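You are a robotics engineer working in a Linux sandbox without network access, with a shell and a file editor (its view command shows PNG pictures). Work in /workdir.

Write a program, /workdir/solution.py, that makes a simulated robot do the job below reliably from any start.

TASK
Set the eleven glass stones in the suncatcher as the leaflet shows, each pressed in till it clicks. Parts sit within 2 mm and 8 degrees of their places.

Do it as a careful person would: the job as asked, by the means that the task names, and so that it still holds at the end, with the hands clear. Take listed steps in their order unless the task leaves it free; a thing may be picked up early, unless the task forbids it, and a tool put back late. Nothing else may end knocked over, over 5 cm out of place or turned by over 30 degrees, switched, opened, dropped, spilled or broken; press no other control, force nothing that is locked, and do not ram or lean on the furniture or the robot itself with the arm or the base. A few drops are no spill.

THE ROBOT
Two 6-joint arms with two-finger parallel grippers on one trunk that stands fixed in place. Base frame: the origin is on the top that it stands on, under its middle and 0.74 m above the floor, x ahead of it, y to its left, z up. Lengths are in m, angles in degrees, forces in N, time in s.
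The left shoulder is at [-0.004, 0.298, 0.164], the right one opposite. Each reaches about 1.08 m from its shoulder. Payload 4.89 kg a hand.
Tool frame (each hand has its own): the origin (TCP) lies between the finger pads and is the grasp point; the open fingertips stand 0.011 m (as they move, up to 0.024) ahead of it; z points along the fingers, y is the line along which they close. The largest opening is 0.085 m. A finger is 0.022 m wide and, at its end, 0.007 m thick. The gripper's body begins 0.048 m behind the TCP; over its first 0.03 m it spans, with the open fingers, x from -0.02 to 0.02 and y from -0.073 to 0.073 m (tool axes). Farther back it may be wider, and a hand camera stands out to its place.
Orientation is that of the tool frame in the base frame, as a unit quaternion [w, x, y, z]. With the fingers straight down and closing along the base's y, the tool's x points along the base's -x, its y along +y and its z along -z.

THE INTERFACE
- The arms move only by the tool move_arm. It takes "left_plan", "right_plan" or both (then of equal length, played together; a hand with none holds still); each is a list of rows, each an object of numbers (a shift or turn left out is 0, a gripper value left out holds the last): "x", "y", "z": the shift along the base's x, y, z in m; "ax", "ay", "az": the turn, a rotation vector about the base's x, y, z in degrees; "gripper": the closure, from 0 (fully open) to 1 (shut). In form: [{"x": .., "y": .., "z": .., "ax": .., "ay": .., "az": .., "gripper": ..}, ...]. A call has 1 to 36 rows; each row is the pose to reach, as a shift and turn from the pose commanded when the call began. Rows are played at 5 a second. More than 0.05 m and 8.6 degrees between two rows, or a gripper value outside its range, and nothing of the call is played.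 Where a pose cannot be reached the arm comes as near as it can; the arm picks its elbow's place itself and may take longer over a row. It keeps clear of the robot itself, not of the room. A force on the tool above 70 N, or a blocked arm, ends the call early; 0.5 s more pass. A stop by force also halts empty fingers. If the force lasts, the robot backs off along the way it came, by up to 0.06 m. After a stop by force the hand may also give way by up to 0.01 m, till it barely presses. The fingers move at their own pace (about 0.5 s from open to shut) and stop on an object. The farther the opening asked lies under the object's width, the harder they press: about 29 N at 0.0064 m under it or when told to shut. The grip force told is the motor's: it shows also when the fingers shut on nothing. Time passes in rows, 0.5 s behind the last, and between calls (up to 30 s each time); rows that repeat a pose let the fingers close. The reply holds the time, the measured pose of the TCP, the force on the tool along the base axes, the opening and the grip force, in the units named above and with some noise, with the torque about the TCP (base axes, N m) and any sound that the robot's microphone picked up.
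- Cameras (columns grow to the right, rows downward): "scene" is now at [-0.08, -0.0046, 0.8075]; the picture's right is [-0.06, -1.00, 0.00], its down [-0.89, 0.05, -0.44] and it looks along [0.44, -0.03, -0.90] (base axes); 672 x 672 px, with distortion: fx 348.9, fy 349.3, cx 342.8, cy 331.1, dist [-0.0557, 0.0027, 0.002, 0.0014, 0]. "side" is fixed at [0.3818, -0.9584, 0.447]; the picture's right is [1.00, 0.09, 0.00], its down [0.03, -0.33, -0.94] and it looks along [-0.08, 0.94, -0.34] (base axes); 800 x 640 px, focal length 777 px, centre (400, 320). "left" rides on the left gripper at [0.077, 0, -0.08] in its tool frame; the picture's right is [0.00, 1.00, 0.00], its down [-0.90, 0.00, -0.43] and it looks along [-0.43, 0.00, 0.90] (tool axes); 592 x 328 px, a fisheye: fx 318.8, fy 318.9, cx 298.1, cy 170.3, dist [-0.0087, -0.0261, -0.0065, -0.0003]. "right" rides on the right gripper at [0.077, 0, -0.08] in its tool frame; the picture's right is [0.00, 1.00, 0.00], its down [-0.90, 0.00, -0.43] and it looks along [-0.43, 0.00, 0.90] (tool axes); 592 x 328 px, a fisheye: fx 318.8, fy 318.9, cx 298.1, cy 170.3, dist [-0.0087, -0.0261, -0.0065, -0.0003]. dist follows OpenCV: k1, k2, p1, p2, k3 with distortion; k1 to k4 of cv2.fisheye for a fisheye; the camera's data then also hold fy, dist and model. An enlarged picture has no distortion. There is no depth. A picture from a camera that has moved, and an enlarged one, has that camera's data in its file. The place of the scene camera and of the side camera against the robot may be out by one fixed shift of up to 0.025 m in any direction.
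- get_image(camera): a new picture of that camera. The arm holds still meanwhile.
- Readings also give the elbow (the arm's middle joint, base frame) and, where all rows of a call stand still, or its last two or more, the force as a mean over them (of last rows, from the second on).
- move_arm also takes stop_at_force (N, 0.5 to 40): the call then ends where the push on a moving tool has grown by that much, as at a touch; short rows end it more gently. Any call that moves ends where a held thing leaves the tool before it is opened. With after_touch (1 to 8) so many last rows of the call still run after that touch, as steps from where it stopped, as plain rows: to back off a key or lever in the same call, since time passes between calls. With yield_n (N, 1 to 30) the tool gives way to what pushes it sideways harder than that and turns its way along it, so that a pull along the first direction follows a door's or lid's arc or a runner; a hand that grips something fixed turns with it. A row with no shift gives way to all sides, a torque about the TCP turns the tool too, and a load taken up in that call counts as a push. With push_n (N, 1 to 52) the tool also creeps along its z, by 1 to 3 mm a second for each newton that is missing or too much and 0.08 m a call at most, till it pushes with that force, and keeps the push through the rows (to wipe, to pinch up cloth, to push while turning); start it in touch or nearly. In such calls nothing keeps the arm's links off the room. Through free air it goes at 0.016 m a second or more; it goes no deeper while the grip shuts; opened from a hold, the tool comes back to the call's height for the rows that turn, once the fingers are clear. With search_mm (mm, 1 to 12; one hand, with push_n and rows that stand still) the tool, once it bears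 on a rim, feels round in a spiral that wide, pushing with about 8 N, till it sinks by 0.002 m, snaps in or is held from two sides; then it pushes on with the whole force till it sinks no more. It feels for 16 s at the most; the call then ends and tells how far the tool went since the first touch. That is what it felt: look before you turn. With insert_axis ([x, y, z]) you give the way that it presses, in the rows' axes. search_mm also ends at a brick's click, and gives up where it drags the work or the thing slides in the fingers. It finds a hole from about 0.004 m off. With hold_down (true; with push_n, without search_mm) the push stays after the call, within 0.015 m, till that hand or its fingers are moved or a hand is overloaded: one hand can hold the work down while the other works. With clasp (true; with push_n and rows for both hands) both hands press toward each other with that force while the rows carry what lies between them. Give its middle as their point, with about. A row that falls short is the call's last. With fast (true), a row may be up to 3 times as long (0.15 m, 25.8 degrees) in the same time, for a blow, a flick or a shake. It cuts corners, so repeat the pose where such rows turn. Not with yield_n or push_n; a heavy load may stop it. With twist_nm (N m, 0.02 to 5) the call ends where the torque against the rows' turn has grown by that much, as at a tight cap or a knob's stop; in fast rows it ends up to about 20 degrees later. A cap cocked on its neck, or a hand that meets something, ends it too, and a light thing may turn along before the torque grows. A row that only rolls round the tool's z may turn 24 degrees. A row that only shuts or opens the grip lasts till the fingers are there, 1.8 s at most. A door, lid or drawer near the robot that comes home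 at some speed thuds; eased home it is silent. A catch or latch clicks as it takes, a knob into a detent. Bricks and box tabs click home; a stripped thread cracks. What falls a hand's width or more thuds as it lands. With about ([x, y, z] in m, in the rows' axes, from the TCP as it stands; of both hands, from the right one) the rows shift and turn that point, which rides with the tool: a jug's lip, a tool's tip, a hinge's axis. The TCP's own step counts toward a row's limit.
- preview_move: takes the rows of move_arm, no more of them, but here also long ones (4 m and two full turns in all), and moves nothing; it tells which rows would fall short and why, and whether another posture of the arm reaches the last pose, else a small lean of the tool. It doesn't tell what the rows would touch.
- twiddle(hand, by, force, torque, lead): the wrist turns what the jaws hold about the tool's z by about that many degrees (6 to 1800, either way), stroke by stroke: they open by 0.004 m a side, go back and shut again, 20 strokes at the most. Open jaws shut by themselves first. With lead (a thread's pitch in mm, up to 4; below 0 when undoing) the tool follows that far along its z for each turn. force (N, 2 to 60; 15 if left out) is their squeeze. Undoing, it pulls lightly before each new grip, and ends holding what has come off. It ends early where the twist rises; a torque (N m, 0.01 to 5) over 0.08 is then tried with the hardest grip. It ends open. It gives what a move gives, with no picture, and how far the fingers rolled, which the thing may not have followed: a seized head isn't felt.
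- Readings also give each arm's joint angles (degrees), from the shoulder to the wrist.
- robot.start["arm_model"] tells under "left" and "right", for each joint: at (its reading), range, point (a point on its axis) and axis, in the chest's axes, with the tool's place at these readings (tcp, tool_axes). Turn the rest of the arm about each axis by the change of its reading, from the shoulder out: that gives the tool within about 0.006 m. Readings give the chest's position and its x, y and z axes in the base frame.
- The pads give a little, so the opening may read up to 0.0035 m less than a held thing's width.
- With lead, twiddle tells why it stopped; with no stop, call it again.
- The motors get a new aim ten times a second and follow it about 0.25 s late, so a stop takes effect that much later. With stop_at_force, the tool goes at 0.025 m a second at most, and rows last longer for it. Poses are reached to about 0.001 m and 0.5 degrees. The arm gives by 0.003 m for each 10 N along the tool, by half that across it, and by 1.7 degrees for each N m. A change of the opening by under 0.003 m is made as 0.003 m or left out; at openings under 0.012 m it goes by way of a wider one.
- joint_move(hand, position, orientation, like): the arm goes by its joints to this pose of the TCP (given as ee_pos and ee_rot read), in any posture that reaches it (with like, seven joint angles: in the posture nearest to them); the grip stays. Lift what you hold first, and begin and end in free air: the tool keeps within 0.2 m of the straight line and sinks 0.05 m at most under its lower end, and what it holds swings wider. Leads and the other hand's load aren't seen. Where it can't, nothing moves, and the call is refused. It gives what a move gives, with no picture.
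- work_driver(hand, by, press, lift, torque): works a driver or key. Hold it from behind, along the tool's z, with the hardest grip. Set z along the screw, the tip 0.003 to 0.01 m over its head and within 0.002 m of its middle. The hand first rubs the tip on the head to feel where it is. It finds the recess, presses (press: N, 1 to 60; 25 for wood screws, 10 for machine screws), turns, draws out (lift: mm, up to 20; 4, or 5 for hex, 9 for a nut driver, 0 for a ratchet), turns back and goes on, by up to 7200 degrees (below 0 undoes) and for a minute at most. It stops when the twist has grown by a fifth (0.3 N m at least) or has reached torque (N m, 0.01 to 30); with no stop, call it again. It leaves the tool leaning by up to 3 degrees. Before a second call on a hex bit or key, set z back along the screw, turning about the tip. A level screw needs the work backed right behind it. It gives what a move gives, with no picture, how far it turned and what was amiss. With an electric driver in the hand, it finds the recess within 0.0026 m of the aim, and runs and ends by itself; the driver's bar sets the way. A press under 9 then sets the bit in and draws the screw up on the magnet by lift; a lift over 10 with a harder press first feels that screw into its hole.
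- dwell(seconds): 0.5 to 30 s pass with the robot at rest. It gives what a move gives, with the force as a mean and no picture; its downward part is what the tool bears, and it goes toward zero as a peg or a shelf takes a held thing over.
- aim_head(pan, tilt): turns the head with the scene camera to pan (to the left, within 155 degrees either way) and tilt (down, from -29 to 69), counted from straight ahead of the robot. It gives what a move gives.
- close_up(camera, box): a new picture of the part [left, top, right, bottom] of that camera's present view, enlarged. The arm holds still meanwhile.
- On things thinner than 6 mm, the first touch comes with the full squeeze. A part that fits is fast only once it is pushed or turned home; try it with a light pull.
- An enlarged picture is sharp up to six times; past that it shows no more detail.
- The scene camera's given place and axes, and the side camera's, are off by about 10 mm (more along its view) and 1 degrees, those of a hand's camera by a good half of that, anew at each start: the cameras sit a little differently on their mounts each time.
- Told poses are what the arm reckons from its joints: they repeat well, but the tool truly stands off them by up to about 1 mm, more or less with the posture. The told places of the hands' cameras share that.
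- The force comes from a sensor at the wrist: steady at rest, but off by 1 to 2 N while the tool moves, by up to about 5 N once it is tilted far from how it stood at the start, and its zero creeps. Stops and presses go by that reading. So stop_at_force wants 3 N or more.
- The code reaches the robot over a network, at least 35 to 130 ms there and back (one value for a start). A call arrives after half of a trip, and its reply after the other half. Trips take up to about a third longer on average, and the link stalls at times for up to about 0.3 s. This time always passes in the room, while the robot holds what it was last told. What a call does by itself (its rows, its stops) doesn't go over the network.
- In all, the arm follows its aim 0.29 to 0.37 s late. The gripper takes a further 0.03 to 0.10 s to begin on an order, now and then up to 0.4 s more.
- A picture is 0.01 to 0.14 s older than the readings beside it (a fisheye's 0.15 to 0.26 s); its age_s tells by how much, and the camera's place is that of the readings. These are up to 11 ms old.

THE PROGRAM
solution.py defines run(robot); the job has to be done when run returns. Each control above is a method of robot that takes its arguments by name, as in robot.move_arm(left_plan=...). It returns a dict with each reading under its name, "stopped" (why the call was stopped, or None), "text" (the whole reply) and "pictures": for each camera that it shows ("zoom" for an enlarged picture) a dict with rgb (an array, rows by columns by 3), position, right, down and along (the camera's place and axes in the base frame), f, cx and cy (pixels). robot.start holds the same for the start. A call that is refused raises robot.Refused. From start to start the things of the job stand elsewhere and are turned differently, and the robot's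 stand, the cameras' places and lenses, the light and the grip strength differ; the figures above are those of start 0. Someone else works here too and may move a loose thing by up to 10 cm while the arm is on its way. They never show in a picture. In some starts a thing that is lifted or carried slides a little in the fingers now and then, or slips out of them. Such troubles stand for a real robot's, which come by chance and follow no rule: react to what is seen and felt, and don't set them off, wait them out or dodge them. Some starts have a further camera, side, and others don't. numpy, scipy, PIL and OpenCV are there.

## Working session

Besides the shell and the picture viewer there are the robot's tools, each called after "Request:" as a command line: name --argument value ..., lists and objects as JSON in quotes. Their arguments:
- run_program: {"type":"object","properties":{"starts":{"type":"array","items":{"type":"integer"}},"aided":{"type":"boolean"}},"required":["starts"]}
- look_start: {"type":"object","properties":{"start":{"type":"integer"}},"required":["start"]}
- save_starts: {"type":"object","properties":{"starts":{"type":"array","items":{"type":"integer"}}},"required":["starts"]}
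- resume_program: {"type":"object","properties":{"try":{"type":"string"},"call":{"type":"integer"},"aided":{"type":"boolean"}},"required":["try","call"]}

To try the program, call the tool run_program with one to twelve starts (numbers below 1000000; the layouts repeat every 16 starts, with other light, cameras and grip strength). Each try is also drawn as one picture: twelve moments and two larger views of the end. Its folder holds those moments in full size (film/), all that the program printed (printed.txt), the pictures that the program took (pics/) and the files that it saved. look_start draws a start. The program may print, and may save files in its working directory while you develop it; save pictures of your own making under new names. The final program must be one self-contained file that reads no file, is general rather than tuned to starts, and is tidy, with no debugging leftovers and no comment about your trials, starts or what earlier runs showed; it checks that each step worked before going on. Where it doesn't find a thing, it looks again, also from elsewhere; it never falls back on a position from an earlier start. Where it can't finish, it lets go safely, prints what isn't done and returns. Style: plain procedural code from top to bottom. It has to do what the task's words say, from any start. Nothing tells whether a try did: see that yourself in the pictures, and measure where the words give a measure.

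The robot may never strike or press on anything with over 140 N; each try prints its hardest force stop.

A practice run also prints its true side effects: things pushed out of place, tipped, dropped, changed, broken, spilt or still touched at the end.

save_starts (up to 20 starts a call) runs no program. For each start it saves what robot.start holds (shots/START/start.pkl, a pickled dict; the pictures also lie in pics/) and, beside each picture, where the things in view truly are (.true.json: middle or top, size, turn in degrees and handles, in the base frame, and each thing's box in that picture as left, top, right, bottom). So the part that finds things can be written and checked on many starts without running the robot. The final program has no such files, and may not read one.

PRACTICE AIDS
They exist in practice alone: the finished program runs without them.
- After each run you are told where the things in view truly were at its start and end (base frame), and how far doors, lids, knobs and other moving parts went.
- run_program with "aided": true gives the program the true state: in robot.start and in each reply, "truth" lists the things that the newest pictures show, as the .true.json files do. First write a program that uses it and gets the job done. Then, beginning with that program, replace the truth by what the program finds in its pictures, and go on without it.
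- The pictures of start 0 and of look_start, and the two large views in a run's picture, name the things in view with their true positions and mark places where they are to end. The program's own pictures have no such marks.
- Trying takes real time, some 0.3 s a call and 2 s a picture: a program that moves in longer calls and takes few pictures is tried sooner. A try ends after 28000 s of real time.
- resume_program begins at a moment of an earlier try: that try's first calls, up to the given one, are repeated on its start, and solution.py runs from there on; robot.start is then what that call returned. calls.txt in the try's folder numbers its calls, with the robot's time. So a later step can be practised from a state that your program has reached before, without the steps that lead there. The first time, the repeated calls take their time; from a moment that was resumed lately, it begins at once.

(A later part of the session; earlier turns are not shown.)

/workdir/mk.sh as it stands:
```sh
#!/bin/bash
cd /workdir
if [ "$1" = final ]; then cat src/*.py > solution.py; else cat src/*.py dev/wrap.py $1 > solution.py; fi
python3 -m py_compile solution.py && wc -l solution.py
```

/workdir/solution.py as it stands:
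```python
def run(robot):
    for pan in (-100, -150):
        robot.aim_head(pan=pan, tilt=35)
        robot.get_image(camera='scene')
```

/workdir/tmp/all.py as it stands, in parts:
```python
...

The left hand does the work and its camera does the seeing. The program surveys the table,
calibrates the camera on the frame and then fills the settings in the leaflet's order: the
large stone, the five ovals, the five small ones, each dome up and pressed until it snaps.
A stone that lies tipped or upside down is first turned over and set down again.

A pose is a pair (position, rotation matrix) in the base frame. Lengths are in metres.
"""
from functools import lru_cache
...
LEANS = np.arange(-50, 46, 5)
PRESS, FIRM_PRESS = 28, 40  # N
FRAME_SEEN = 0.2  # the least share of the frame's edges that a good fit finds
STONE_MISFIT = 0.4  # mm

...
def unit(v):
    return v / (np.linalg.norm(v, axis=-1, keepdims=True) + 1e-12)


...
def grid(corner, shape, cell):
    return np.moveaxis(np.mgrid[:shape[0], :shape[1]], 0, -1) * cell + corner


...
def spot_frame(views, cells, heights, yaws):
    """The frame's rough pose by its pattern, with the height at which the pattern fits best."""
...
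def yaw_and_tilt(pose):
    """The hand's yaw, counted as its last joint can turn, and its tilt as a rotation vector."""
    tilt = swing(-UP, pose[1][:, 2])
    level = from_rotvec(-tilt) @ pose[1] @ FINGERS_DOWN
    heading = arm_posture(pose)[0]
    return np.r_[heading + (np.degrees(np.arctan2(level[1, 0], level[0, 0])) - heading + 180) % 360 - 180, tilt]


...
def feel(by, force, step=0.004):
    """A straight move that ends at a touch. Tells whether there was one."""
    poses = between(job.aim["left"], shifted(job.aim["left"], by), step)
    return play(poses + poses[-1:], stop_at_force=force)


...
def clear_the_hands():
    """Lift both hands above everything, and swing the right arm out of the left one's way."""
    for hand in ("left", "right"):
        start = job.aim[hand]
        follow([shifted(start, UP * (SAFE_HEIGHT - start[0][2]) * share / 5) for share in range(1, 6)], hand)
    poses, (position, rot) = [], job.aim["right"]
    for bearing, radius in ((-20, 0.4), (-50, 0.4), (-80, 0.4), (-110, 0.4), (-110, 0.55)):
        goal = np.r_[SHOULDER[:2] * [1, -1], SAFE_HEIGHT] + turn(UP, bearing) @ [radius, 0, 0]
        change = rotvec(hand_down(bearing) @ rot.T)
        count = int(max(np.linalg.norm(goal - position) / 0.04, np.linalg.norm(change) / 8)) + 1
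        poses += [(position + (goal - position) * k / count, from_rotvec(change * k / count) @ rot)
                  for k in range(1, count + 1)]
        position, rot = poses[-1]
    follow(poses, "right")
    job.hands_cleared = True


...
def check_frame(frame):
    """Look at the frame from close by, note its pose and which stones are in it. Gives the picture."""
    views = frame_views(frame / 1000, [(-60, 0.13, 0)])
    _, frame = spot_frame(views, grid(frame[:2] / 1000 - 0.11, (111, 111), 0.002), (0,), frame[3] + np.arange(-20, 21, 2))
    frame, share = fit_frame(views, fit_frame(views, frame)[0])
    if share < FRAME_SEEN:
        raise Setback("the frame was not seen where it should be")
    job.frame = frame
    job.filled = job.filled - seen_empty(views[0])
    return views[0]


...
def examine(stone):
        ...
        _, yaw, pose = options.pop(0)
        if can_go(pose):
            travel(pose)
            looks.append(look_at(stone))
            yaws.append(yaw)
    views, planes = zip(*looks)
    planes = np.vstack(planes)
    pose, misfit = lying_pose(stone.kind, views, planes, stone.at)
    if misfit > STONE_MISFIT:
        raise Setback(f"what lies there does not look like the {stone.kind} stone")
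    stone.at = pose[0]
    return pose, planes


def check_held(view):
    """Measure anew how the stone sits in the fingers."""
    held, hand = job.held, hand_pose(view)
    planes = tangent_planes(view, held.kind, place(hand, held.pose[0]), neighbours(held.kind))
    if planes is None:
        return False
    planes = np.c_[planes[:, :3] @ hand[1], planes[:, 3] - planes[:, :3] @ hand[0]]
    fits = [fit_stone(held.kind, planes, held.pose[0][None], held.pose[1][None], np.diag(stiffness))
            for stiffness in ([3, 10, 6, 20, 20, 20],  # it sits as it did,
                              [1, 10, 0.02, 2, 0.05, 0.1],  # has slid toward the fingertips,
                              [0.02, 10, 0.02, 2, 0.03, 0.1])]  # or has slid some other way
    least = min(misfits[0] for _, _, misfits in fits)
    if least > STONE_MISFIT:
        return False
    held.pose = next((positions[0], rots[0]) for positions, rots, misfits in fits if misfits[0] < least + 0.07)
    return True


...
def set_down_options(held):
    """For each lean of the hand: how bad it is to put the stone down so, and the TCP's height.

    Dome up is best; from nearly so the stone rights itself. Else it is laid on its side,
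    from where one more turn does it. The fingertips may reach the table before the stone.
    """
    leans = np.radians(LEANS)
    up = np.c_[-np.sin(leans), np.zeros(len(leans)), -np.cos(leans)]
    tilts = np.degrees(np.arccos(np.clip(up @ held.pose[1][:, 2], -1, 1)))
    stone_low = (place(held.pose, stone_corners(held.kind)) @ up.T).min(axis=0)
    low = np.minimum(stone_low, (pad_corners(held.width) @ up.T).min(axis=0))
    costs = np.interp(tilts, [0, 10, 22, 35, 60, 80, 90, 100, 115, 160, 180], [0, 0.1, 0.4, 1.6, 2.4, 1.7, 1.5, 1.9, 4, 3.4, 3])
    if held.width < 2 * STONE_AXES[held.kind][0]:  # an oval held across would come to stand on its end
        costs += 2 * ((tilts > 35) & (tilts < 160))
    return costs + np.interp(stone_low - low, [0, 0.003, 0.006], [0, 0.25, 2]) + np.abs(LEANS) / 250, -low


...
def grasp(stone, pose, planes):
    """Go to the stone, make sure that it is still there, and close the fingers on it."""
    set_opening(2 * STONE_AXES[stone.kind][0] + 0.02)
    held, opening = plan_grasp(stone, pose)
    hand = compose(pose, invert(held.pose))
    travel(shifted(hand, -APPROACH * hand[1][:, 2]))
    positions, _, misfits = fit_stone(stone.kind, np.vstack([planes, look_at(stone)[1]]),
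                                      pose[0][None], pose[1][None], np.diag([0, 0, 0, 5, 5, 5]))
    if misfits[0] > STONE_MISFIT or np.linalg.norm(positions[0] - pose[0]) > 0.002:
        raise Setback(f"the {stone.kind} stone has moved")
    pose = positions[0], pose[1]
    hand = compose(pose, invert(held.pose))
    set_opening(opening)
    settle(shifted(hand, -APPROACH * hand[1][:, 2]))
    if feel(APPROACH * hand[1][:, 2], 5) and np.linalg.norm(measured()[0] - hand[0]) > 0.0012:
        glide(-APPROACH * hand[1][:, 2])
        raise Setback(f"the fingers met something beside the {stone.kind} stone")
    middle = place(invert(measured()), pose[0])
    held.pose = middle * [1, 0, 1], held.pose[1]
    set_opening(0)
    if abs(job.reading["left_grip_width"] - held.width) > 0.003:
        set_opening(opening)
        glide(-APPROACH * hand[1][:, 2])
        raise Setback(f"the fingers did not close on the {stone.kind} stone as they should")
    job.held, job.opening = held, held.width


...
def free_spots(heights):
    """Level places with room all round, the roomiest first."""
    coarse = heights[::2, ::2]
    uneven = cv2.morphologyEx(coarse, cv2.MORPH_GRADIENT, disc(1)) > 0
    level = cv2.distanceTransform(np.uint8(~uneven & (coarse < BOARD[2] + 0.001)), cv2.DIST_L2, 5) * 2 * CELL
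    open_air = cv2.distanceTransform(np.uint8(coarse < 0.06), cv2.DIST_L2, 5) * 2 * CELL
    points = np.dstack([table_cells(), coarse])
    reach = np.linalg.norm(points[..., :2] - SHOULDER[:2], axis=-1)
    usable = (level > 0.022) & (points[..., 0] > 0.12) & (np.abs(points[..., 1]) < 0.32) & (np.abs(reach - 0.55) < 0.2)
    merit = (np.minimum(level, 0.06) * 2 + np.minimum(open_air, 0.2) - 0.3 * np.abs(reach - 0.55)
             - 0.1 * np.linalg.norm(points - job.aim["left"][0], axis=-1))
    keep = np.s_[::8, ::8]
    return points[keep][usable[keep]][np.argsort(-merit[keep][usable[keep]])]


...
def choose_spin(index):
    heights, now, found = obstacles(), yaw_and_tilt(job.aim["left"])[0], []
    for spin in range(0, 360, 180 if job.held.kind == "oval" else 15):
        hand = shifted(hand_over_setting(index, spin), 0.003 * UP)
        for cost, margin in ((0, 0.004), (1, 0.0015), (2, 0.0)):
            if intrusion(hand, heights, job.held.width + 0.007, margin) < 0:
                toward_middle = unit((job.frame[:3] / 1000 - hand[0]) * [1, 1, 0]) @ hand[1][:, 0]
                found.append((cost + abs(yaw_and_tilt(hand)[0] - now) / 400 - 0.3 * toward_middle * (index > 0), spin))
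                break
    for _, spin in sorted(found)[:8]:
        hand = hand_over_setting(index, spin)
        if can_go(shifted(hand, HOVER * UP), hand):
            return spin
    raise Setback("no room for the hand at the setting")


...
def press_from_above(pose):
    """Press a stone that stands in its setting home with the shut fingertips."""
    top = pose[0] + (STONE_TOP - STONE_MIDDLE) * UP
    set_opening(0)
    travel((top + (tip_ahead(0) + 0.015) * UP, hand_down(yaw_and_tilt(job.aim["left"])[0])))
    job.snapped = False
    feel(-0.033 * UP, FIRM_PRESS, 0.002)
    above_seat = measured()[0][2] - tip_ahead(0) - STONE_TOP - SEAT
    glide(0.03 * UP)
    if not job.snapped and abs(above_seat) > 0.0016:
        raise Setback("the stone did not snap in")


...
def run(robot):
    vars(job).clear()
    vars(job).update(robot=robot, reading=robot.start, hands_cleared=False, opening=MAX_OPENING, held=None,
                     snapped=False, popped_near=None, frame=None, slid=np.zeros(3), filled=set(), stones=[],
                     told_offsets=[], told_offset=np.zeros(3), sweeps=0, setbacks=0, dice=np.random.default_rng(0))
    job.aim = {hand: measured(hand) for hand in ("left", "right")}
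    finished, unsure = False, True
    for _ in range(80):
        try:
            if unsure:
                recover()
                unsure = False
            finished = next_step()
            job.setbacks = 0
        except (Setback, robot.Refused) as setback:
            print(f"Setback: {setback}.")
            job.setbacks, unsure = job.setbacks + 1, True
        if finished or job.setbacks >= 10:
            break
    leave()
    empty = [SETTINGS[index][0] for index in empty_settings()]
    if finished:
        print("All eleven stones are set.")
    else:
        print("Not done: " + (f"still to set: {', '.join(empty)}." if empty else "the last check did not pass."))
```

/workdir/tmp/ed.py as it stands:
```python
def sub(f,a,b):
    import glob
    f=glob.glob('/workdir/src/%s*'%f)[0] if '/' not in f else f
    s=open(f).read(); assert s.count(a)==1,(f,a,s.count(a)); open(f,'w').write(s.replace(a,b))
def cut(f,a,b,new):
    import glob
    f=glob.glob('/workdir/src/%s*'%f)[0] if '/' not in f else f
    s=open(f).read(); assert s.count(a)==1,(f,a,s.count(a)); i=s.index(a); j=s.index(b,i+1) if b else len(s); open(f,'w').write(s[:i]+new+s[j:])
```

View /workdir/tmp/t.png

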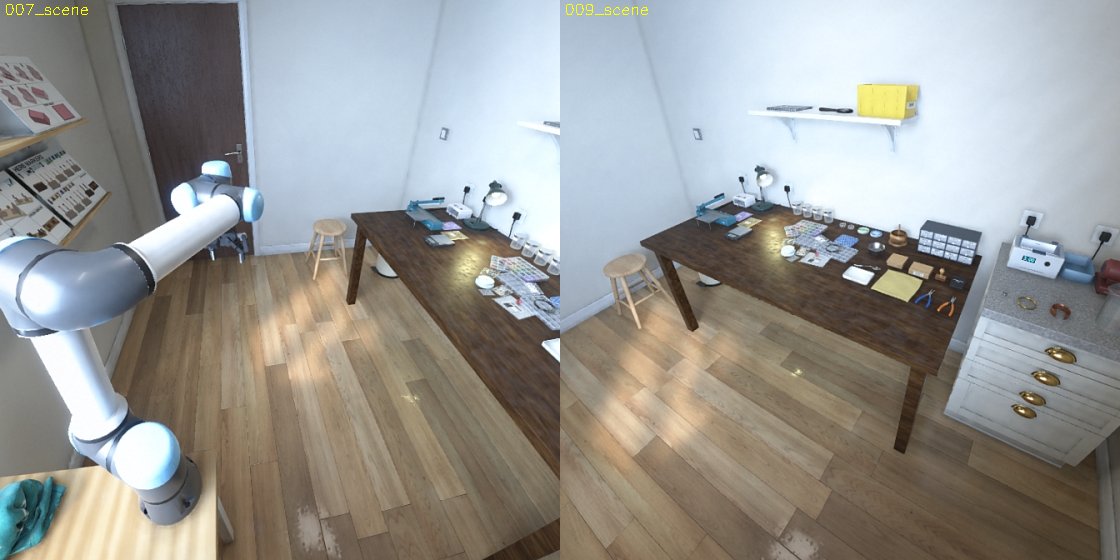

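```bash
cd /workdir/tmp && python3 - <<'EOF'
from ed import *
sub('60','((-20, 0.4), (-50, 0.4), (-80, 0.4), (-110, 0.4), (-110, 0.55))','((-20, 0.4), (-50, 0.4), (-80, 0.4), (-110, 0.42), (-145, 0.55))')
sub('10','STONE_MISFIT = 0.4  # mm','STONE_MISFIT = {"large": 0.55, "oval": 0.4, "small": 0.4}  # mm; yellow stands out least against the brass')
sub('70','if misfit > STONE_MISFIT:','if misfit > STONE_MISFIT[stone.kind]:')
sub('70','if least > STONE_MISFIT:','if least > STONE_MISFIT[held.kind]:')
sub('80','if misfits[0] > STONE_MISFIT or','if misfits[0] > STONE_MISFIT[stone.kind] or')
sub('10','PRESS, FIRM_PRESS = 28, 40  # N','PRESS, FIRM_PRESS = 28, 33  # N')
sub('90','feel(-0.033 * UP, FIRM_PRESS, 0.002)','feel(-0.033 * UP, FIRM_PRESS, 0.0015)')
sub('10','''The left hand does the work and its camera does the seeing. The program surveys the table,
calibrates the camera on the frame and then fills the settings in the leaflet's order: the
large stone, the five ovals, the five small ones, each dome up and pressed until it snaps.
A stone that lies tipped or upside down is first turned over and set down again.
''','''The left hand does the work and its camera does the seeing. The program surveys the table,
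calibrates the camera on the frame and then fills the settings in the leaflet's order: the
large stone, the five ovals, the five small ones, each dome up and pressed until it snaps.
A stone that lies tipped or upside down is first turned over and set down again. A frame
that lies too near the arm's foot is slid within reach, and slid back if that was far.
After a step that did not work out, the table is looked over again from another side.
''')
EOF
cd .. && ./mk.sh final && awk 'length>118 {print FILENAME": "FNR": "length}' src/*.py; python3 -m pyflakes solution.py 2>&1 | head; python3 - <<'EOF'
import ast,re,collections
s=open('/workdir/solution.py').read(); t=ast.parse(s)
names=collections.Counter(re.findall(r'\b[A-Za-z_]\w*\b',s))
for n in t.body:
    if isinstance(n,ast.FunctionDef) and names[n.name]<2: print('unused',n.name)
    if isinstance(n,ast.Assign):
        for x in ast.walk(n.targets[0]):
            if isinstance(x,ast.Name) and names[x.id]<2: print('unused',x.id)
print(sorted(set(re.findall(r'job\.(\w+)',s))))
EOF
```

```text
1522 solution.py
src/70_look.py: 67: 122
src/80_handle.py: 30: 128
src/80_handle.py: 146: 119
src/90_main.py: 17: 119
python3.13: No module named pyflakes
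['aim', 'board', 'dice', 'filled', 'frame', 'ground', 'hands_cleared', 'held', 'leaflet', 'lens', 'mount', 'opening', 'popped_near', 'reading', 'robot', 'setbacks', 'slid', 'snapped', 'stones', 'sweeps', 'told_offset', 'told_offsets']
```

```bash
cd /workdir/tmp && python3 - <<'EOF'
from ed import *
sub('70','''    _, frame = spot_frame(views, grid(frame[:2] / 1000 - 0.11, (111, 111), 0.002), (0,), frame[3] + np.arange(-20, 21, 2))
''','''    cells = grid(frame[:2] / 1000 - 0.11, (111, 111), 0.002)
    _, frame = spot_frame(views, cells, (0,), frame[3] + np.arange(-20, 21, 2))
''')
sub('80','''    costs = np.interp(tilts, [0, 10, 22, 35, 60, 80, 90, 100, 115, 160, 180], [0, 0.1, 0.4, 1.6, 2.4, 1.7, 1.5, 1.9, 4, 3.4, 3])
''','''    costs = np.interp(tilts, [0, 10, 22, 35, 60, 80, 90, 100, 115, 160, 180],
                      [0, 0.1, 0.4, 1.6, 2.4, 1.7, 1.5, 1.9, 4, 3.4, 3])
''')
sub('80','''    usable = (level > 0.022) & (points[..., 0] > 0.12) & (np.abs(points[..., 1]) < 0.32) & (np.abs(reach - 0.55) < 0.2)
''','''    usable = ((level > 0.022) & (points[..., 0] > 0.12) & (np.abs(points[..., 1]) < 0.32)
              & (np.abs(reach - 0.55) < 0.2))
''')
sub('90','''                toward_middle = unit((job.frame[:3] / 1000 - hand[0]) * [1, 1, 0]) @ hand[1][:, 0]
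                found.append((cost + abs(yaw_and_tilt(hand)[0] - now) / 400 - 0.3 * toward_middle * (index > 0), spin))
''','''                inward = unit((job.frame[:3] / 1000 - hand[0]) * [1, 1, 0]) @ hand[1][:, 0] if index else 0
                found.append((cost + abs(yaw_and_tilt(hand)[0] - now) / 400 - 0.3 * inward, spin))
''')
sub('90','''        except (Setback, robot.Refused) as setback:
''','''        except (Setback, robot.Refused, ValueError, cv2.error) as setback:  # the last two: a fit that failed
''')
EOF
cd .. && ./mk.sh final && cat > tmp/judge.py <<'EOF'
# usage: paste of the run_program's end truth is not needed; prints setbacks and last line of each run
import sys,glob
for d in sorted(glob.glob('/workdir/runs/%s*'%sys.argv[1])): print(d.split('/')[-1], open(d+'/printed.txt').read().splitlines())
EOF
cp solution.py tmp/final_v1.py; ls runs/014_start14
```

```text
1525 solution.py
calls.txt
film
film.png
log.pkl
pics
printed.txt
solution.py
trace.txt
```

Request:
run_program --starts '[100,101,102,103,104,105,106,107,108,109,110,111]'

```text
start 100: the program ran to its end; ended at 491 s after 347 calls; force stops 0; side effects: none; picture: runs/018_start100/film.png
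truly, at the start (base frame, m): suncatcher frame middle [0.181, 0.165, 0.003], turned 49.0 degrees; large round stone middle [0.088, -0.125, 0.008], turned -10.0 degrees; oval stone middle [0.328, -0.098, 0.012], turned -163.0 degrees; oval stone middle [0.221, -0.069, 0.016], turned 159.0 degrees; oval stone middle [0.173, -0.246, 0.016], turned -118.0 degrees; oval stone middle [0.219, -0.129, 0.016], turned 113.0 degrees; oval stone middle [0.199, -0.19, 0.016], turned 167.0 degrees; small round stone middle [0.223, -0.249, 0.016], turned 73.0 degrees; small round stone middle [0.351, -0.177, 0.008], turned 20.0 degrees; small round stone middle [0.284, -0.249, 0.016], turned -42.0 degrees; small round stone middle [0.345, -0.251, 0.008], turned 68.0 degrees; small round stone middle [0.174, -0.074, 0.016], turned 89.0 degrees; leaflet middle [0.479, 0.066, 0.133], turned -89.0 degrees; teal t-shirt middle [0.28, -0.387, 0.032], its own corners (two of the hem, then the upper outer ends) [[0.284, -0.466, 0.001], [0.276, -0.394, 0.001], [0.378, -0.338, 0.001], [0.203, -0.442, 0.001]], the middle of its top edge [0.302, -0.303, 0.005], 20% lying open; window handle middle [0.629, -0.194, 0.587], turned to 0.0 degrees (shut 0.0, open 90.0)
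truly, at the end (base frame, m): suncatcher frame middle [0.181, 0.163, 0.003], turned 51.0 degrees; large round stone middle [0.187, 0.158, 0.011], turned -16.0 degrees; oval stone middle [0.203, 0.198, 0.011], turned -111.0 degrees; oval stone middle [0.23, 0.155, 0.011], turned -3.0 degrees; oval stone middle [0.198, 0.116, 0.011], turned -75.0 degrees; oval stone middle [0.154, 0.185, 0.011], turned 140.0 degrees; oval stone middle [0.151, 0.134, 0.011], turned 32.0 degrees; small round stone middle [0.163, 0.096, 0.011], turned 38.0 degrees; small round stone middle [0.238, 0.116, 0.011], turned -6.0 degrees; small round stone middle [0.171, 0.221, 0.011], turned 119.0 degrees; small round stone middle [0.122, 0.162, 0.011], turned -70.0 degrees; small round stone middle [0.243, 0.193, 0.011], turned 162.0 degrees; leaflet middle [0.479, 0.066, 0.133], turned -89.0 degrees; white bead board middle [0.219, -0.14, 0.004], turned -90.0 degrees
truly, parts that move: window handle turns from 0 (shut) to 90 (open) degrees: 0 at the start, 0 to 0 on the way, 0 at the end
All eleven stones are set.

start 101: the program ran to its end; ended at 499 s after 346 calls; force stops 0; side effects: none; picture: runs/018_start101/film.png
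truly, at the start (base frame, m): suncatcher frame middle [0.28, 0.03, 0.003], turned -61.0 degrees; large round stone middle [0.259, -0.237, 0.016], turned -161.0 degrees; oval stone middle [0.304, -0.156, 0.016], turned -11.0 degrees; oval stone middle [0.313, -0.302, 0.016], turned -69.0 degrees; oval stone middle [0.288, -0.359, 0.016], turned -133.0 degrees; oval stone middle [0.396, -0.229, 0.008], turned 78.0 degrees; oval stone middle [0.223, -0.182, 0.016], turned -163.0 degrees; small round stone middle [0.217, -0.245, 0.016], turned 89.0 degrees; small round stone middle [0.203, -0.348, 0.016], turned 106.0 degrees; small round stone middle [0.368, -0.309, 0.008], turned 95.0 degrees; small round stone middle [0.332, -0.216, 0.016], turned 10.0 degrees; small round stone middle [0.336, -0.347, 0.016], turned -4.0 degrees; leaflet middle [0.528, 0.056, 0.133], turned -90.0 degrees; teal t-shirt middle [0.33, -0.487, 0.032], its own corners (two of the hem, then the upper outer ends) [[0.334, -0.566, 0.001], [0.326, -0.494, 0.001], [0.428, -0.438, 0.001], [0.253, -0.542, 0.001]], the middle of its top edge [0.352, -0.403, 0.005], 20% lying open; white bead board middle [0.249, -0.25, 0.004], turned -86.0 degrees
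truly, at the end (base frame, m): suncatcher frame middle [0.28, 0.03, 0.003], turned -61.0 degrees; large round stone middle [0.273, 0.026, 0.011], turned -166.0 degrees; oval stone middle [0.311, 0.047, 0.011], turned 29.0 degrees; oval stone middle [0.255, -0.013, 0.011], turned -115.0 degrees; oval stone middle [0.304, -0.003, 0.011], turned 137.0 degrees; oval stone middle [0.265, 0.068, 0.011], turned -78.0 degrees; oval stone middle [0.23, 0.031, 0.011], turned -7.0 degrees; small round stone middle [0.225, 0.071, 0.011], turned -39.0 degrees; small round stone middle [0.215, -0.006, 0.011], turned 105.0 degrees; small round stone middle [0.286, -0.039, 0.011], turned 157.0 degrees; small round stone middle [0.301, 0.086, 0.011], turned -174.0 degrees; small round stone middle [0.339, 0.018, 0.011], turned -11.0 degrees; leaflet middle [0.528, 0.056, 0.133], turned -90.0 degrees; white bead board middle [0.249, -0.25, 0.004], turned -86.0 degrees
truly, parts that move: window handle turns from 0 (shut) to 90 (open) degrees: 0 at the start, 0 to 0 on the way, 0 at the end
All eleven stones are set.

start 102: the program ran to its end; ended at 511 s after 369 calls; force stops 0; side effects: none; picture: runs/018_start102/film.png
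truly, at the start (base frame, m): suncatcher frame middle [0.195, 0.091, 0.003], turned -135.0 degrees; large round stone middle [0.111, -0.167, 0.012], turned 155.0 degrees; oval stone middle [0.331, -0.136, 0.008], turned -105.0 degrees; oval stone middle [0.28, -0.109, 0.016], turned -153.0 degrees; oval stone middle [0.333, -0.185, 0.008], turned 4.0 degrees; oval stone middle [0.296, -0.233, 0.016], turned -92.0 degrees; oval stone middle [0.349, -0.234, 0.008], turned 132.0 degrees; small round stone middle [0.23, -0.173, 0.016], turned -115.0 degrees; small round stone middle [0.223, -0.132, 0.016], turned -65.0 degrees; small round stone middle [0.219, -0.1, 0.016], turned -1.0 degrees; small round stone middle [0.171, -0.193, 0.016], turned 49.0 degrees; small round stone middle [0.255, -0.287, 0.016], turned -86.0 degrees; leaflet middle [0.463, 0.084, 0.133], turned -90.0 degrees; window handle middle [0.629, -0.244, 0.587], turned to 0.0 degrees (shut 0.0, open 90.0)
truly, at the end (base frame, m): suncatcher frame middle [0.194, 0.091, 0.003], turned -134.0 degrees; large round stone middle [0.188, 0.097, 0.011], turned 163.0 degrees; oval stone middle [0.169, 0.058, 0.011], turned -116.0 degrees; oval stone middle [0.226, 0.117, 0.011], turned -153.0 degrees; oval stone middle [0.219, 0.067, 0.011], turned -44.0 degrees; oval stone middle [0.181, 0.139, 0.011], turned 99.0 degrees; oval stone middle [0.146, 0.103, 0.011], turned -9.0 degrees; small round stone middle [0.13, 0.066, 0.011], turned -138.0 degrees; small round stone middle [0.253, 0.087, 0.011], turned -91.0 degrees; small round stone middle [0.199, 0.031, 0.011], turned -4.0 degrees; small round stone middle [0.141, 0.143, 0.011], turned -90.0 degrees; small round stone middle [0.217, 0.156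, 0.011], turned 92.0 degrees; leaflet middle [0.463, 0.084, 0.133], turned -90.0 degrees; white bead board middle [0.219, -0.19, 0.004], turned -90.0 degrees
truly, parts that move: window handle turns from 0 (shut) to 90 (open) degrees: 0 at the start, 0 to 0 on the way, 0 at the end
All eleven stones are set.

start 103: the program ran to its end; ended at 534 s after 360 calls; force stops 0; side effects: none; picture: runs/018_start103/film.png
truly, at the start (base frame, m): suncatcher frame middle [0.176, 0.116, 0.003], turned -165.0 degrees; large round stone middle [0.119, -0.272, 0.014], turned -154.0 degrees; oval stone middle [0.352, -0.208, 0.008], turned 23.0 degrees; oval stone middle [0.317, -0.108, 0.016], turned 17.0 degrees; oval stone middle [0.205, -0.133, 0.016], turned -31.0 degrees; oval stone middle [0.354, -0.264, 0.008], turned -14.0 degrees; oval stone middle [0.172, -0.282, 0.016], turned 99.0 degrees; small round stone middle [0.26, -0.185, 0.016], turned 88.0 degrees; small round stone middle [0.16, -0.133, 0.016], turned -170.0 degrees; small round stone middle [0.269, -0.238, 0.016], turned -24.0 degrees; small round stone middle [0.238, -0.091, 0.016], turned 82.0 degrees; small round stone middle [0.109, -0.105, 0.008], turned -25.0 degrees; leaflet middle [0.469, 0.067, 0.133], turned -86.0 degrees; window handle middle [0.629, -0.243, 0.587], turned to 0.0 degrees (shut 0.0, open 90.0); teal t-shirt middle [0.28, -0.437, 0.032], its own corners (two of the hem, then the upper outer ends) [[0.285, -0.516, 0.001], [0.276, -0.444, 0.001], [0.378, -0.387, 0.001], [0.203, -0.492, 0.001]], the middle of its top edge [0.302, -0.353, 0.005], 20% lying open
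truly, at the end (base frame, m): suncatcher frame middle [0.179, 0.093, 0.003], turned -165.0 degrees; large round stone middle [0.177, 0.101, 0.011], turned -153.0 degrees; oval stone middle [0.141, 0.077, 0.011], turned -147.0 degrees; oval stone middle [0.192, 0.141, 0.011], turned -111.0 degrees; oval stone middle [0.22, 0.099, 0.011], turned -3.0 degrees; oval stone middle [0.188, 0.059, 0.011], turned -75.0 degrees; oval stone middle [0.144, 0.128, 0.011], turned 140.0 degrees; small round stone middle [0.232, 0.137, 0.011], turned 65.0 degrees; small round stone middle [0.111, 0.104, 0.011], turned 28.0 degrees; small round stone middle [0.229, 0.06, 0.011], turned -30.0 degrees; small round stone middle [0.16, 0.165, 0.011], turned 82.0 degrees; small round stone middle [0.154, 0.039, 0.011], turned -102.0 degrees; leaflet middle [0.469, 0.067, 0.133], turned -86.0 degrees; white bead board middle [0.219, -0.19, 0.004], turned -90.0 degrees
truly, parts that move: window handle turns from 0 (shut) to 90 (open) degrees: 0 at the start, 0 to 0 on the way, 0 at the end
All eleven stones are set.

start 104: the program ran to its end; ended at 486 s after 346 calls; force stops 0; side effects: none; picture: runs/018_start104/film.png
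truly, at the start (base frame, m): suncatcher frame middle [0.376, 0.082, 0.003], turned -64.0 degrees; large round stone middle [0.347, -0.156, 0.016], turned -111.0 degrees; oval stone middle [0.42, -0.104, 0.016], turned -60.0 degrees; oval stone middle [0.454, -0.221, 0.016], turned 78.0 degrees; oval stone middle [0.343, -0.245, 0.016], turned 8.0 degrees; oval stone middle [0.262, -0.204, 0.012], turned -13.0 degrees; oval stone middle [0.295, -0.148, 0.016], turned 65.0 degrees; small round stone middle [0.359, -0.098, 0.016], turned 60.0 degrees; small round stone middle [0.415, -0.205, 0.016], turned -104.0 degrees; small round stone middle [0.299, -0.289, 0.016], turned 14.0 degrees; small round stone middle [0.35, -0.205, 0.016], turned 83.0 degrees; small round stone middle [0.508, -0.285, 0.008], turned -87.0 degrees; leaflet middle [0.623, 0.039, 0.133], turned -90.0 degrees; teal t-shirt middle [0.43, -0.437, 0.032], its own corners (two of the hem, then the upper outer ends) [[0.435, -0.516, 0.001], [0.426, -0.444, 0.001], [0.528, -0.387, 0.001], [0.353, -0.492, 0.001]], the middle of its top edge [0.452, -0.353, 0.005], 20% lying open; white bead board middle [0.369, -0.19, 0.004], turned -90.0 degrees
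truly, at the end (base frame, m): suncatcher frame middle [0.375, 0.081, 0.003], turned -64.0 degrees; large round stone middle [0.368, 0.078, 0.011], turned -116.0 degrees; oval stone middle [0.325, 0.085, 0.011], turned 170.0 degrees; oval stone middle [0.348, 0.04, 0.011], turned 62.0 degrees; oval stone middle [0.398, 0.047, 0.011], turned -46.0 degrees; oval stone middle [0.406, 0.096, 0.011], turned 28.0 degrees; oval stone middle [0.362, 0.12, 0.011], turned -82.0 degrees; small round stone middle [0.322, 0.125, 0.011], turned -54.0 degrees; small round stone middle [0.377, 0.012, 0.011], turned -105.0 degrees; small round stone middle [0.308, 0.049, 0.011], turned -18.0 degrees; small round stone middle [0.399, 0.136, 0.011], turned -107.0 degrees; small round stone middle [0.433, 0.066, 0.011], turned -118.0 degrees; leaflet middle [0.623, 0.039, 0.133], turned -90.0 degrees; white bead board middle [0.369, -0.19, 0.004], turned -90.0 degrees
truly, parts that move: window handle turns from 0 (shut) to 90 (open) degrees: 0 at the start, 0 to 0 on the way, 0 at the end
All eleven stones are set.

start 105: the program ran to its end; ended at 521 s after 369 calls; force stops 0; side effects: none; picture: runs/018_start105/film.png
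truly, at the start (base frame, m): suncatcher frame middle [0.267, 0.059, 0.003], turned -104.0 degrees; large round stone middle [0.273, -0.202, 0.016], turned -49.0 degrees; oval stone middle [0.357, -0.107, 0.016], turned -135.0 degrees; oval stone middle [0.354, -0.229, 0.016], turned 28.0 degrees; oval stone middle [0.373, -0.166, 0.012], turned 111.0 degrees; oval stone middle [0.264, -0.089, 0.016], turned 68.0 degrees; oval stone middle [0.169, -0.226, 0.014], turned 148.0 degrees; small round stone middle [0.237, -0.141, 0.016], turned 168.0 degrees; small round stone middle [0.295, -0.135, 0.016], turned 63.0 degrees; small round stone middle [0.157, -0.183, 0.008], turned 12.0 degrees; small round stone middle [0.379, -0.301, 0.008], turned 22.0 degrees; small round stone middle [0.22, -0.309, 0.016], turned -19.0 degrees; leaflet middle [0.511, 0.064, 0.133], turned -90.0 degrees; teal t-shirt middle [0.33, -0.437, 0.032], its own corners (two of the hem, then the upper outer ends) [[0.335, -0.516, 0.001], [0.326, -0.444, 0.001], [0.428, -0.387, 0.001], [0.253, -0.492, 0.001]], the middle of its top edge [0.352, -0.353, 0.005], 20% lying open; white bead board middle [0.269, -0.19, 0.004], turned -90.0 degrees; window handle middle [0.679, -0.243, 0.587], turned to 0.0 degrees (shut 0.0, open 90.0)
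truly, at the end (base frame, m): suncatcher frame middle [0.265, 0.059, 0.003], turned -104.0 degrees; large round stone middle [0.257, 0.061, 0.011], turned -45.0 degrees; oval stone middle [0.229, 0.094, 0.011], turned 131.0 degrees; oval stone middle [0.28, 0.098, 0.011], turned 58.0 degrees; oval stone middle [0.217, 0.045, 0.011], turned 23.0 degrees; oval stone middle [0.26, 0.018, 0.011], turned 95.0 degrees; oval stone middle [0.299, 0.051, 0.011], turned 166.0 degrees; small round stone middle [0.318, 0.086, 0.011], turned 152.0 degrees; small round stone middle [0.3, 0.011, 0.011], turned 32.0 degrees; small round stone middle [0.222, 0.005, 0.011], turned -77.0 degrees; small round stone middle [0.252, 0.127, 0.011], turned 12.0 degrees; small round stone middle [0.193, 0.077, 0.011], turned -79.0 degrees; leaflet middle [0.511, 0.064, 0.133], turned -90.0 degrees; white bead board middle [0.269, -0.19, 0.004], turned -90.0 degrees
truly, parts that move: window handle turns from 0 (shut) to 90 (open) degrees: 0 at the start, 0 to 0 on the way, 0 at the end
All eleven stones are set.

start 106: the program ran to its end; ended at 481 s after 346 calls; force stops 0; side effects: none; picture: runs/018_start106/film.png
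truly, at the start (base frame, m): suncatcher frame middle [0.28, 0.144, 0.003], turned 66.0 degrees; large round stone middle [0.259, -0.273, 0.016], turned 62.0 degrees; oval stone middle [0.442, -0.121, 0.008], turned 58.0 degrees; oval stone middle [0.345, -0.086, 0.016], turned -153.0 degrees; oval stone middle [0.474, -0.23, 0.008], turned -2.0 degrees; oval stone middle [0.352, -0.16, 0.016], turned -5.0 degrees; oval stone middle [0.257, -0.22, 0.016], turned 5.0 degrees; small round stone middle [0.441, -0.296, 0.008], turned -36.0 degrees; small round stone middle [0.202, -0.135, 0.009], turned -174.0 degrees; small round stone middle [0.403, -0.178, 0.016], turned 46.0 degrees; small round stone middle [0.351, -0.216, 0.016], turned -95.0 degrees; small round stone middle [0.288, -0.16, 0.016], turned -10.0 degrees; leaflet middle [0.579, 0.031, 0.133], turned -90.0 degrees; teal t-shirt middle [0.38, -0.437, 0.032], its own corners (two of the hem, then the upper outer ends) [[0.384, -0.516, 0.001], [0.376, -0.444, 0.001], [0.478, -0.388, 0.001], [0.303, -0.492, 0.001]], the middle of its top edge [0.402, -0.353, 0.005], 20% lying open; window handle middle [0.729, -0.244, 0.587], turned to 0.0 degrees (shut 0.0, open 90.0)
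truly, at the end (base frame, m): suncatcher frame middle [0.279, 0.15, 0.003], turned 67.0 degrees; large round stone middle [0.286, 0.147, 0.011], turned 58.0 degrees; oval stone middle [0.247, 0.164, 0.011], turned -23.0 degrees; oval stone middle [0.328, 0.156, 0.011], turned -167.0 degrees; oval stone middle [0.258, 0.115, 0.011], turned -131.0 degrees; oval stone middle [0.308, 0.11, 0.011], turned -59.0 degrees; oval stone middle [0.29, 0.19, 0.011], turned 85.0 degrees; small round stone middle [0.347, 0.121, 0.011], turned 49.0 degrees; small round stone middle [0.222, 0.132, 0.011], turned 45.0 degrees; small round stone middle [0.28, 0.081, 0.011], turned 24.0 degrees; small round stone middle [0.33, 0.196, 0.011], turned -97.0 degrees; small round stone middle [0.253, 0.204, 0.011], turned 158.0 degrees; leaflet middle [0.579, 0.031, 0.133], turned -90.0 degrees; white bead board middle [0.319, -0.19, 0.004], turned -90.0 degrees
truly, parts that move: window handle turns from 0 (shut) to 90 (open) degrees: 0 at the start, 0 to 0 on the way, 0 at the end
All eleven stones are set.

start 107: the program ran to its end; ended at 560 s after 392 calls; force stops 0; side effects: none; picture: runs/018_start107/film.png
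truly, at the start (base frame, m): suncatcher frame middle [0.229, 0.112, 0.003], turned 144.0 degrees; large round stone middle [0.372, -0.173, 0.013], turned 162.0 degrees; oval stone middle [0.274, -0.168, 0.016], turned 151.0 degrees; oval stone middle [0.33, -0.11, 0.016], turned 86.0 degrees; oval stone middle [0.401, -0.308, 0.008], turned -22.0 degrees; oval stone middle [0.155, -0.158, 0.008], turned -145.0 degrees; oval stone middle [0.217, -0.189, 0.016], turned -22.0 degrees; small round stone middle [0.331, -0.338, 0.008], turned -114.0 degrees; small round stone middle [0.286, -0.28, 0.016], turned 96.0 degrees; small round stone middle [0.399, -0.235, 0.008], turned -5.0 degrees; small round stone middle [0.235, -0.265, 0.016], turned -148.0 degrees; small round stone middle [0.194, -0.26, 0.016], turned -152.0 degrees; teal t-shirt middle [0.33, -0.437, 0.032], its own corners (two of the hem, then the upper outer ends) [[0.335, -0.516, 0.001], [0.326, -0.444, 0.001], [0.428, -0.387, 0.001], [0.253, -0.492, 0.001]], the middle of its top edge [0.352, -0.353, 0.005], 20% lying open; leaflet middle [0.517, 0.024, 0.133], turned -87.0 degrees; white bead board middle [0.269, -0.19, 0.004], turned -90.0 degrees; window handle middle [0.679, -0.243, 0.587], turned to 0.0 degrees (shut 0.0, open 90.0)
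truly, at the end (base frame, m): suncatcher frame middle [0.228, 0.113, 0.003], turned 144.0 degrees; large round stone middle [0.233, 0.12, 0.011], turned 161.0 degrees; oval stone middle [0.233, 0.163, 0.011], turned -92.0 degrees; oval stone middle [0.274, 0.133, 0.011], turned -163.0 degrees; oval stone middle [0.207, 0.085, 0.011], turned -125.0 degrees; oval stone middle [0.258, 0.085, 0.011], turned 126.0 degrees; oval stone middle [0.192, 0.133, 0.011], turned 162.0 degrees; small round stone middle [0.194, 0.174, 0.011], turned -116.0 degrees; small round stone middle [0.17, 0.1, 0.011], turned -27.0 degrees; small round stone middle [0.272, 0.173, 0.011], turned 2.0 degrees; small round stone middle [0.233, 0.054, 0.011], turned -52.0 degrees; small round stone middle [0.296, 0.099, 0.011], turned -154.0 degrees; leaflet middle [0.517, 0.024, 0.133], turned -87.0 degrees; white bead board middle [0.269, -0.19, 0.004], turned -90.0 degrees
truly, parts that move: window handle turns from 0 (shut) to 90 (open) degrees: 0 at the start, 0 to 0 on the way, 0 at the end
All eleven stones are set.

start 108: the program ran to its end; ended at 488 s after 347 calls; force stops 0; side effects: none; picture: runs/018_start108/film.png
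truly, at the start (base frame, m): suncatcher frame middle [0.193, 0.084, 0.003], turned -179.0 degrees; large round stone middle [0.268, -0.172, 0.016], turned 147.0 degrees; oval stone middle [0.23, -0.106, 0.016], turned 78.0 degrees; oval stone middle [0.281, -0.22, 0.016], turned 7.0 degrees; oval stone middle [0.232, -0.267, 0.016], turned -87.0 degrees; oval stone middle [0.157, -0.1, 0.016], turned 13.0 degrees; oval stone middle [0.345, -0.235, 0.008], turned 69.0 degrees; small round stone middle [0.327, -0.123, 0.008], turned 34.0 degrees; small round stone middle [0.143, -0.202, 0.016], turned -77.0 degrees; small round stone middle [0.313, -0.303, 0.016], turned -87.0 degrees; small round stone middle [0.166, -0.31, 0.016], turned 13.0 degrees; small round stone middle [0.359, -0.159, 0.008], turned 87.0 degrees; leaflet middle [0.477, 0.054, 0.133], turned -92.0 degrees; window handle middle [0.629, -0.243, 0.587], turned to 0.0 degrees (shut 0.0, open 90.0); teal t-shirt middle [0.28, -0.437, 0.032], its own corners (two of the hem, then the upper outer ends) [[0.285, -0.516, 0.001], [0.276, -0.444, 0.001], [0.378, -0.387, 0.001], [0.203, -0.492, 0.001]], the middle of its top edge [0.302, -0.353, 0.005], 20% lying open
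truly, at the end (base frame, m): suncatcher frame middle [0.192, 0.082, 0.003], turned -180.0 degrees; large round stone middle [0.192, 0.091, 0.011], turned 152.0 degrees; oval stone middle [0.152, 0.077, 0.011], turned -162.0 degrees; oval stone middle [0.217, 0.126, 0.011], turned 54.0 degrees; oval stone middle [0.193, 0.048, 0.011], turned -90.0 degrees; oval stone middle [0.233, 0.078, 0.011], turned -18.0 degrees; oval stone middle [0.167, 0.125, 0.011], turned 126.0 degrees; small round stone middle [0.232, 0.038, 0.011], turned 14.0 degrees; small round stone middle [0.13, 0.111, 0.011], turned 168.0 degrees; small round stone middle [0.192, 0.157, 0.011], turned -92.0 degrees; small round stone middle [0.154, 0.037, 0.011], turned 8.0 degrees; small round stone middle [0.255, 0.112, 0.011], turned -177.0 degrees; leaflet middle [0.477, 0.054, 0.133], turned -92.0 degrees; white bead board middle [0.219, -0.19, 0.004], turned -90.0 degrees
truly, parts that move: window handle turns from 0 (shut) to 90 (open) degrees: 0 at the start, 0 to 0 on the way, 0 at the end
All eleven stones are set.

start 109: the program ran to its end; ended at 4489 s after 2990 calls; force stops 0; side effects: none; picture: runs/018_start109/film.png
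truly, at the start (base frame, m): suncatcher frame middle [0.286, 0.179, 0.003], turned 8.0 degrees; large round stone middle [0.283, -0.125, 0.016], turned 177.0 degrees; oval stone middle [0.404, -0.16, 0.008], turned 79.0 degrees; oval stone middle [0.307, -0.181, 0.016], turned 50.0 degrees; oval stone middle [0.273, -0.254, 0.016], turned 118.0 degrees; oval stone middle [0.352, -0.04, 0.016], turned -13.0 degrees; oval stone middle [0.223, -0.189, 0.016], turned -177.0 degrees; small round stone middle [0.251, -0.06, 0.016], turned -142.0 degrees; small round stone middle [0.358, -0.152, 0.016], turned 96.0 degrees; small round stone middle [0.393, -0.085, 0.008], turned -119.0 degrees; small round stone middle [0.215, -0.246, 0.016], turned 16.0 degrees; small round stone middle [0.157, -0.041, 0.008], turned -95.0 degrees; leaflet middle [0.519, 0.115, 0.133], turned -90.0 degrees; window handle middle [0.679, -0.193, 0.587], turned to 0.0 degrees (shut 0.0, open 90.0); teal t-shirt middle [0.33, -0.387, 0.032], its own corners (two of the hem, then the upper outer ends) [[0.335, -0.466, 0.001], [0.326, -0.394, 0.001], [0.428, -0.337, 0.001], [0.253, -0.442, 0.001]], the middle of its top edge [0.352, -0.303, 0.005], 20% lying open
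truly, at the end (base frame, m): suncatcher frame middle [0.319, 0.213, 0.003], turned 0.0 degrees; large round stone middle [0.319, 0.205, 0.011], turned 176.0 degrees; oval stone middle [0.3, -0.06, 0.016], turned 91.0 degrees; oval stone middle [0.359, 0.219, 0.011], turned -162.0 degrees; oval stone middle [0.252, 0.051, 0.008], turned 90.0 degrees; oval stone middle [0.236, -0.076, 0.016], turned 91.0 degrees; oval stone middle [0.22, -0.172, 0.016], turned 90.0 degrees; small round stone middle [0.245, -0.134, 0.016], turned -128.0 degrees; small round stone middle [0.358, -0.152, 0.016], turned 96.0 degrees; small round stone middle [0.393, -0.085, 0.008], turned -119.0 degrees; small round stone middle [0.215, -0.246, 0.016], turned 16.0 degrees; small round stone middle [0.157, -0.041, 0.008], turned -95.0 degrees; white bead board middle [0.269, -0.14, 0.004], turned -90.0 degrees; leaflet middle [0.519, 0.115, 0.133], turned -90.0 degrees
truly, parts that move: window handle turns from 0 (shut) to 90 (open) degrees: 0 at the start, 0 to 0 on the way, 0 at the end
Setback: the fingers met something beside the oval stone.
Setback: the oval stone could not be brought into its setting.
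Setback: the oval stone could not be brought into its setting.
Setback: the oval stone could not be brought into its setting.
Setback: the oval stone could not be brought into its setting.
Setback: the oval stone could not be brought into its setting.
Setback: the oval stone could not be brought into its setting.
Setback: the oval stone could not be brought into its setting.
Setback: the oval stone could not be brought into its setting.
Setback: the oval stone could not be brought into its setting.
Setback: the oval stone could not be brought into its setting.
Setback: the oval stone could not be brought into its setting.
Setback: the oval stone could not be brought into its setting.
Not done: still to set: oval, oval, oval, oval, small, small, small, small, small.

start 110: the program ran to its end; ended at 618 s after 427 calls; force stops 0; side effects: none; picture: runs/018_start110/film.png
truly, at the start (base frame, m): suncatcher frame middle [0.191, 0.129, 0.003], turned -158.0 degrees; large round stone middle [0.154, -0.268, 0.016], turned -54.0 degrees; oval stone middle [0.139, -0.197, 0.016], turned 12.0 degrees; oval stone middle [0.185, -0.104, 0.016], turned 68.0 degrees; oval stone middle [0.245, -0.297, 0.016], turned 82.0 degrees; oval stone middle [0.114, -0.113, 0.012], turned -53.0 degrees; oval stone middle [0.272, -0.192, 0.016], turned 59.0 degrees; small round stone middle [0.35, -0.188, 0.008], turned -53.0 degrees; small round stone middle [0.353, -0.144, 0.008], turned 18.0 degrees; small round stone middle [0.349, -0.304, 0.008], turned 6.0 degrees; small round stone middle [0.282, -0.139, 0.016], turned 59.0 degrees; small round stone middle [0.284, -0.276, 0.016], turned -100.0 degrees; leaflet middle [0.473, 0.118, 0.133],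 turned -91.0 degrees; teal t-shirt middle [0.28, -0.437, 0.032], its own corners (two of the hem, then the upper outer ends) [[0.285, -0.516, 0.001], [0.276, -0.444, 0.001], [0.378, -0.387, 0.001], [0.203, -0.492, 0.001]], the middle of its top edge [0.302, -0.353, 0.005], 20% lying open; window handle middle [0.629, -0.243, 0.587], turned to 0.0 degrees (shut 0.0, open 90.0); white bead board middle [0.219, -0.19, 0.004], turned -90.0 degrees
truly, at the end (base frame, m): suncatcher frame middle [0.188, 0.107, 0.003], turned -158.0 degrees; large round stone middle [0.185, 0.114, 0.011], turned -54.0 degrees; oval stone middle [0.195, 0.156, 0.011], turned -104.0 degrees; oval stone middle [0.228, 0.117, 0.011], turned -178.0 degrees; oval stone middle [0.2, 0.074, 0.011], turned 111.0 degrees; oval stone middle [0.148, 0.138, 0.011], turned -32.0 degrees; oval stone middle [0.151, 0.087, 0.011], turned 38.0 degrees; small round stone middle [0.168, 0.051, 0.011], turned -53.0 degrees; small round stone middle [0.119, 0.11, 0.011], turned -137.0 degrees; small round stone middle [0.24, 0.079, 0.011], turned 3.0 degrees; small round stone middle [0.236, 0.156, 0.011], turned 55.0 degrees; small round stone middle [0.16, 0.176, 0.011], turned 58.0 degrees; leaflet middle [0.473, 0.118, 0.133], turned -91.0 degrees; white bead board middle [0.219, -0.19, 0.004], turned -90.0 degrees
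truly, parts that move: window handle turns from 0 (shut) to 90 (open) degrees: 0 at the start, 0 to 0 on the way, 0 at the end
Setback: the frame could not be slid.
Setback: the fingers did not close on the small stone as they should.
All eleven stones are set.

start 111: the program ran to its end; ended at 268 s after 178 calls; force stops 0; side effects: none; picture: runs/018_start111/film.png
truly, at the start (base frame, m): suncatcher frame middle [0.376, 0.164, 0.003], turned -154.0 degrees; large round stone middle [0.357, -0.099, 0.016], turned -173.0 degrees; oval stone middle [0.256, -0.14, 0.008], turned -169.0 degrees; oval stone middle [0.256, -0.059, 0.008], turned -106.0 degrees; oval stone middle [0.342, -0.169, 0.016], turned -24.0 degrees; oval stone middle [0.432, -0.1, 0.016], turned -107.0 degrees; oval stone middle [0.285, -0.236, 0.016], turned 70.0 degrees; small round stone middle [0.477, -0.156, 0.008], turned -77.0 degrees; small round stone middle [0.414, -0.16, 0.016], turned -84.0 degrees; small round stone middle [0.38, -0.248, 0.016], turned 34.0 degrees; small round stone middle [0.478, -0.256, 0.008], turned 55.0 degrees; small round stone middle [0.325, -0.057, 0.016], turned 55.0 degrees; leaflet middle [0.626, 0.127, 0.133], turned -89.0 degrees; teal t-shirt middle [0.43, -0.387, 0.032], its own corners (two of the hem, then the upper outer ends) [[0.434, -0.466, 0.001], [0.426, -0.394, 0.001], [0.528, -0.338, 0.001], [0.353, -0.442, 0.001]], the middle of its top edge [0.452, -0.303, 0.005], 20% lying open; window handle middle [0.779, -0.194, 0.587], turned to 0.0 degrees (shut 0.0, open 90.0)
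truly, at the end (base frame, m): suncatcher frame middle [0.376, 0.164, 0.003], turned -154.0 degrees; large round stone middle [0.357, -0.099, 0.016], turned -173.0 degrees; oval stone middle [0.256, -0.14, 0.008], turned -169.0 degrees; oval stone middle [0.256, -0.059, 0.008], turned -106.0 degrees; oval stone middle [0.342, -0.169, 0.016], turned -24.0 degrees; oval stone middle [0.432, -0.1, 0.016], turned -107.0 degrees; oval stone middle [0.285, -0.236, 0.016], turned 70.0 degrees; small round stone middle [0.477, -0.156, 0.008], turned -77.0 degrees; small round stone middle [0.414, -0.16, 0.016], turned -84.0 degrees; small round stone middle [0.38, -0.248, 0.016], turned 34.0 degrees; small round stone middle [0.478, -0.256, 0.008], turned 55.0 degrees; small round stone middle [0.325, -0.057, 0.016], turned 55.0 degrees; leaflet middle [0.626, 0.127, 0.133], turned -89.0 degrees; white bead board middle [0.369, -0.14, 0.004], turned -90.0 degrees
truly, parts that move: window handle turns from 0 (shut) to 90 (open) degrees: 0 at the start, 0 to 0 on the way, 0 at the end
Setback: no loose large stone was seen.
Setback: no room to look at the large stone.
Setback: no room to look at the large stone.
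Setback: no room to look at the large stone.
Setback: no room to look at the large stone.
Setback: no room to look at the large stone.
Setback: no room to look at the large stone.
Setback: no room to look at the large stone.
Setback: no room to look at the large stone.
Setback: no room to look at the large stone.
Not done: still to set: large, oval, oval, oval, oval, oval, small, small, small, small, small.
```

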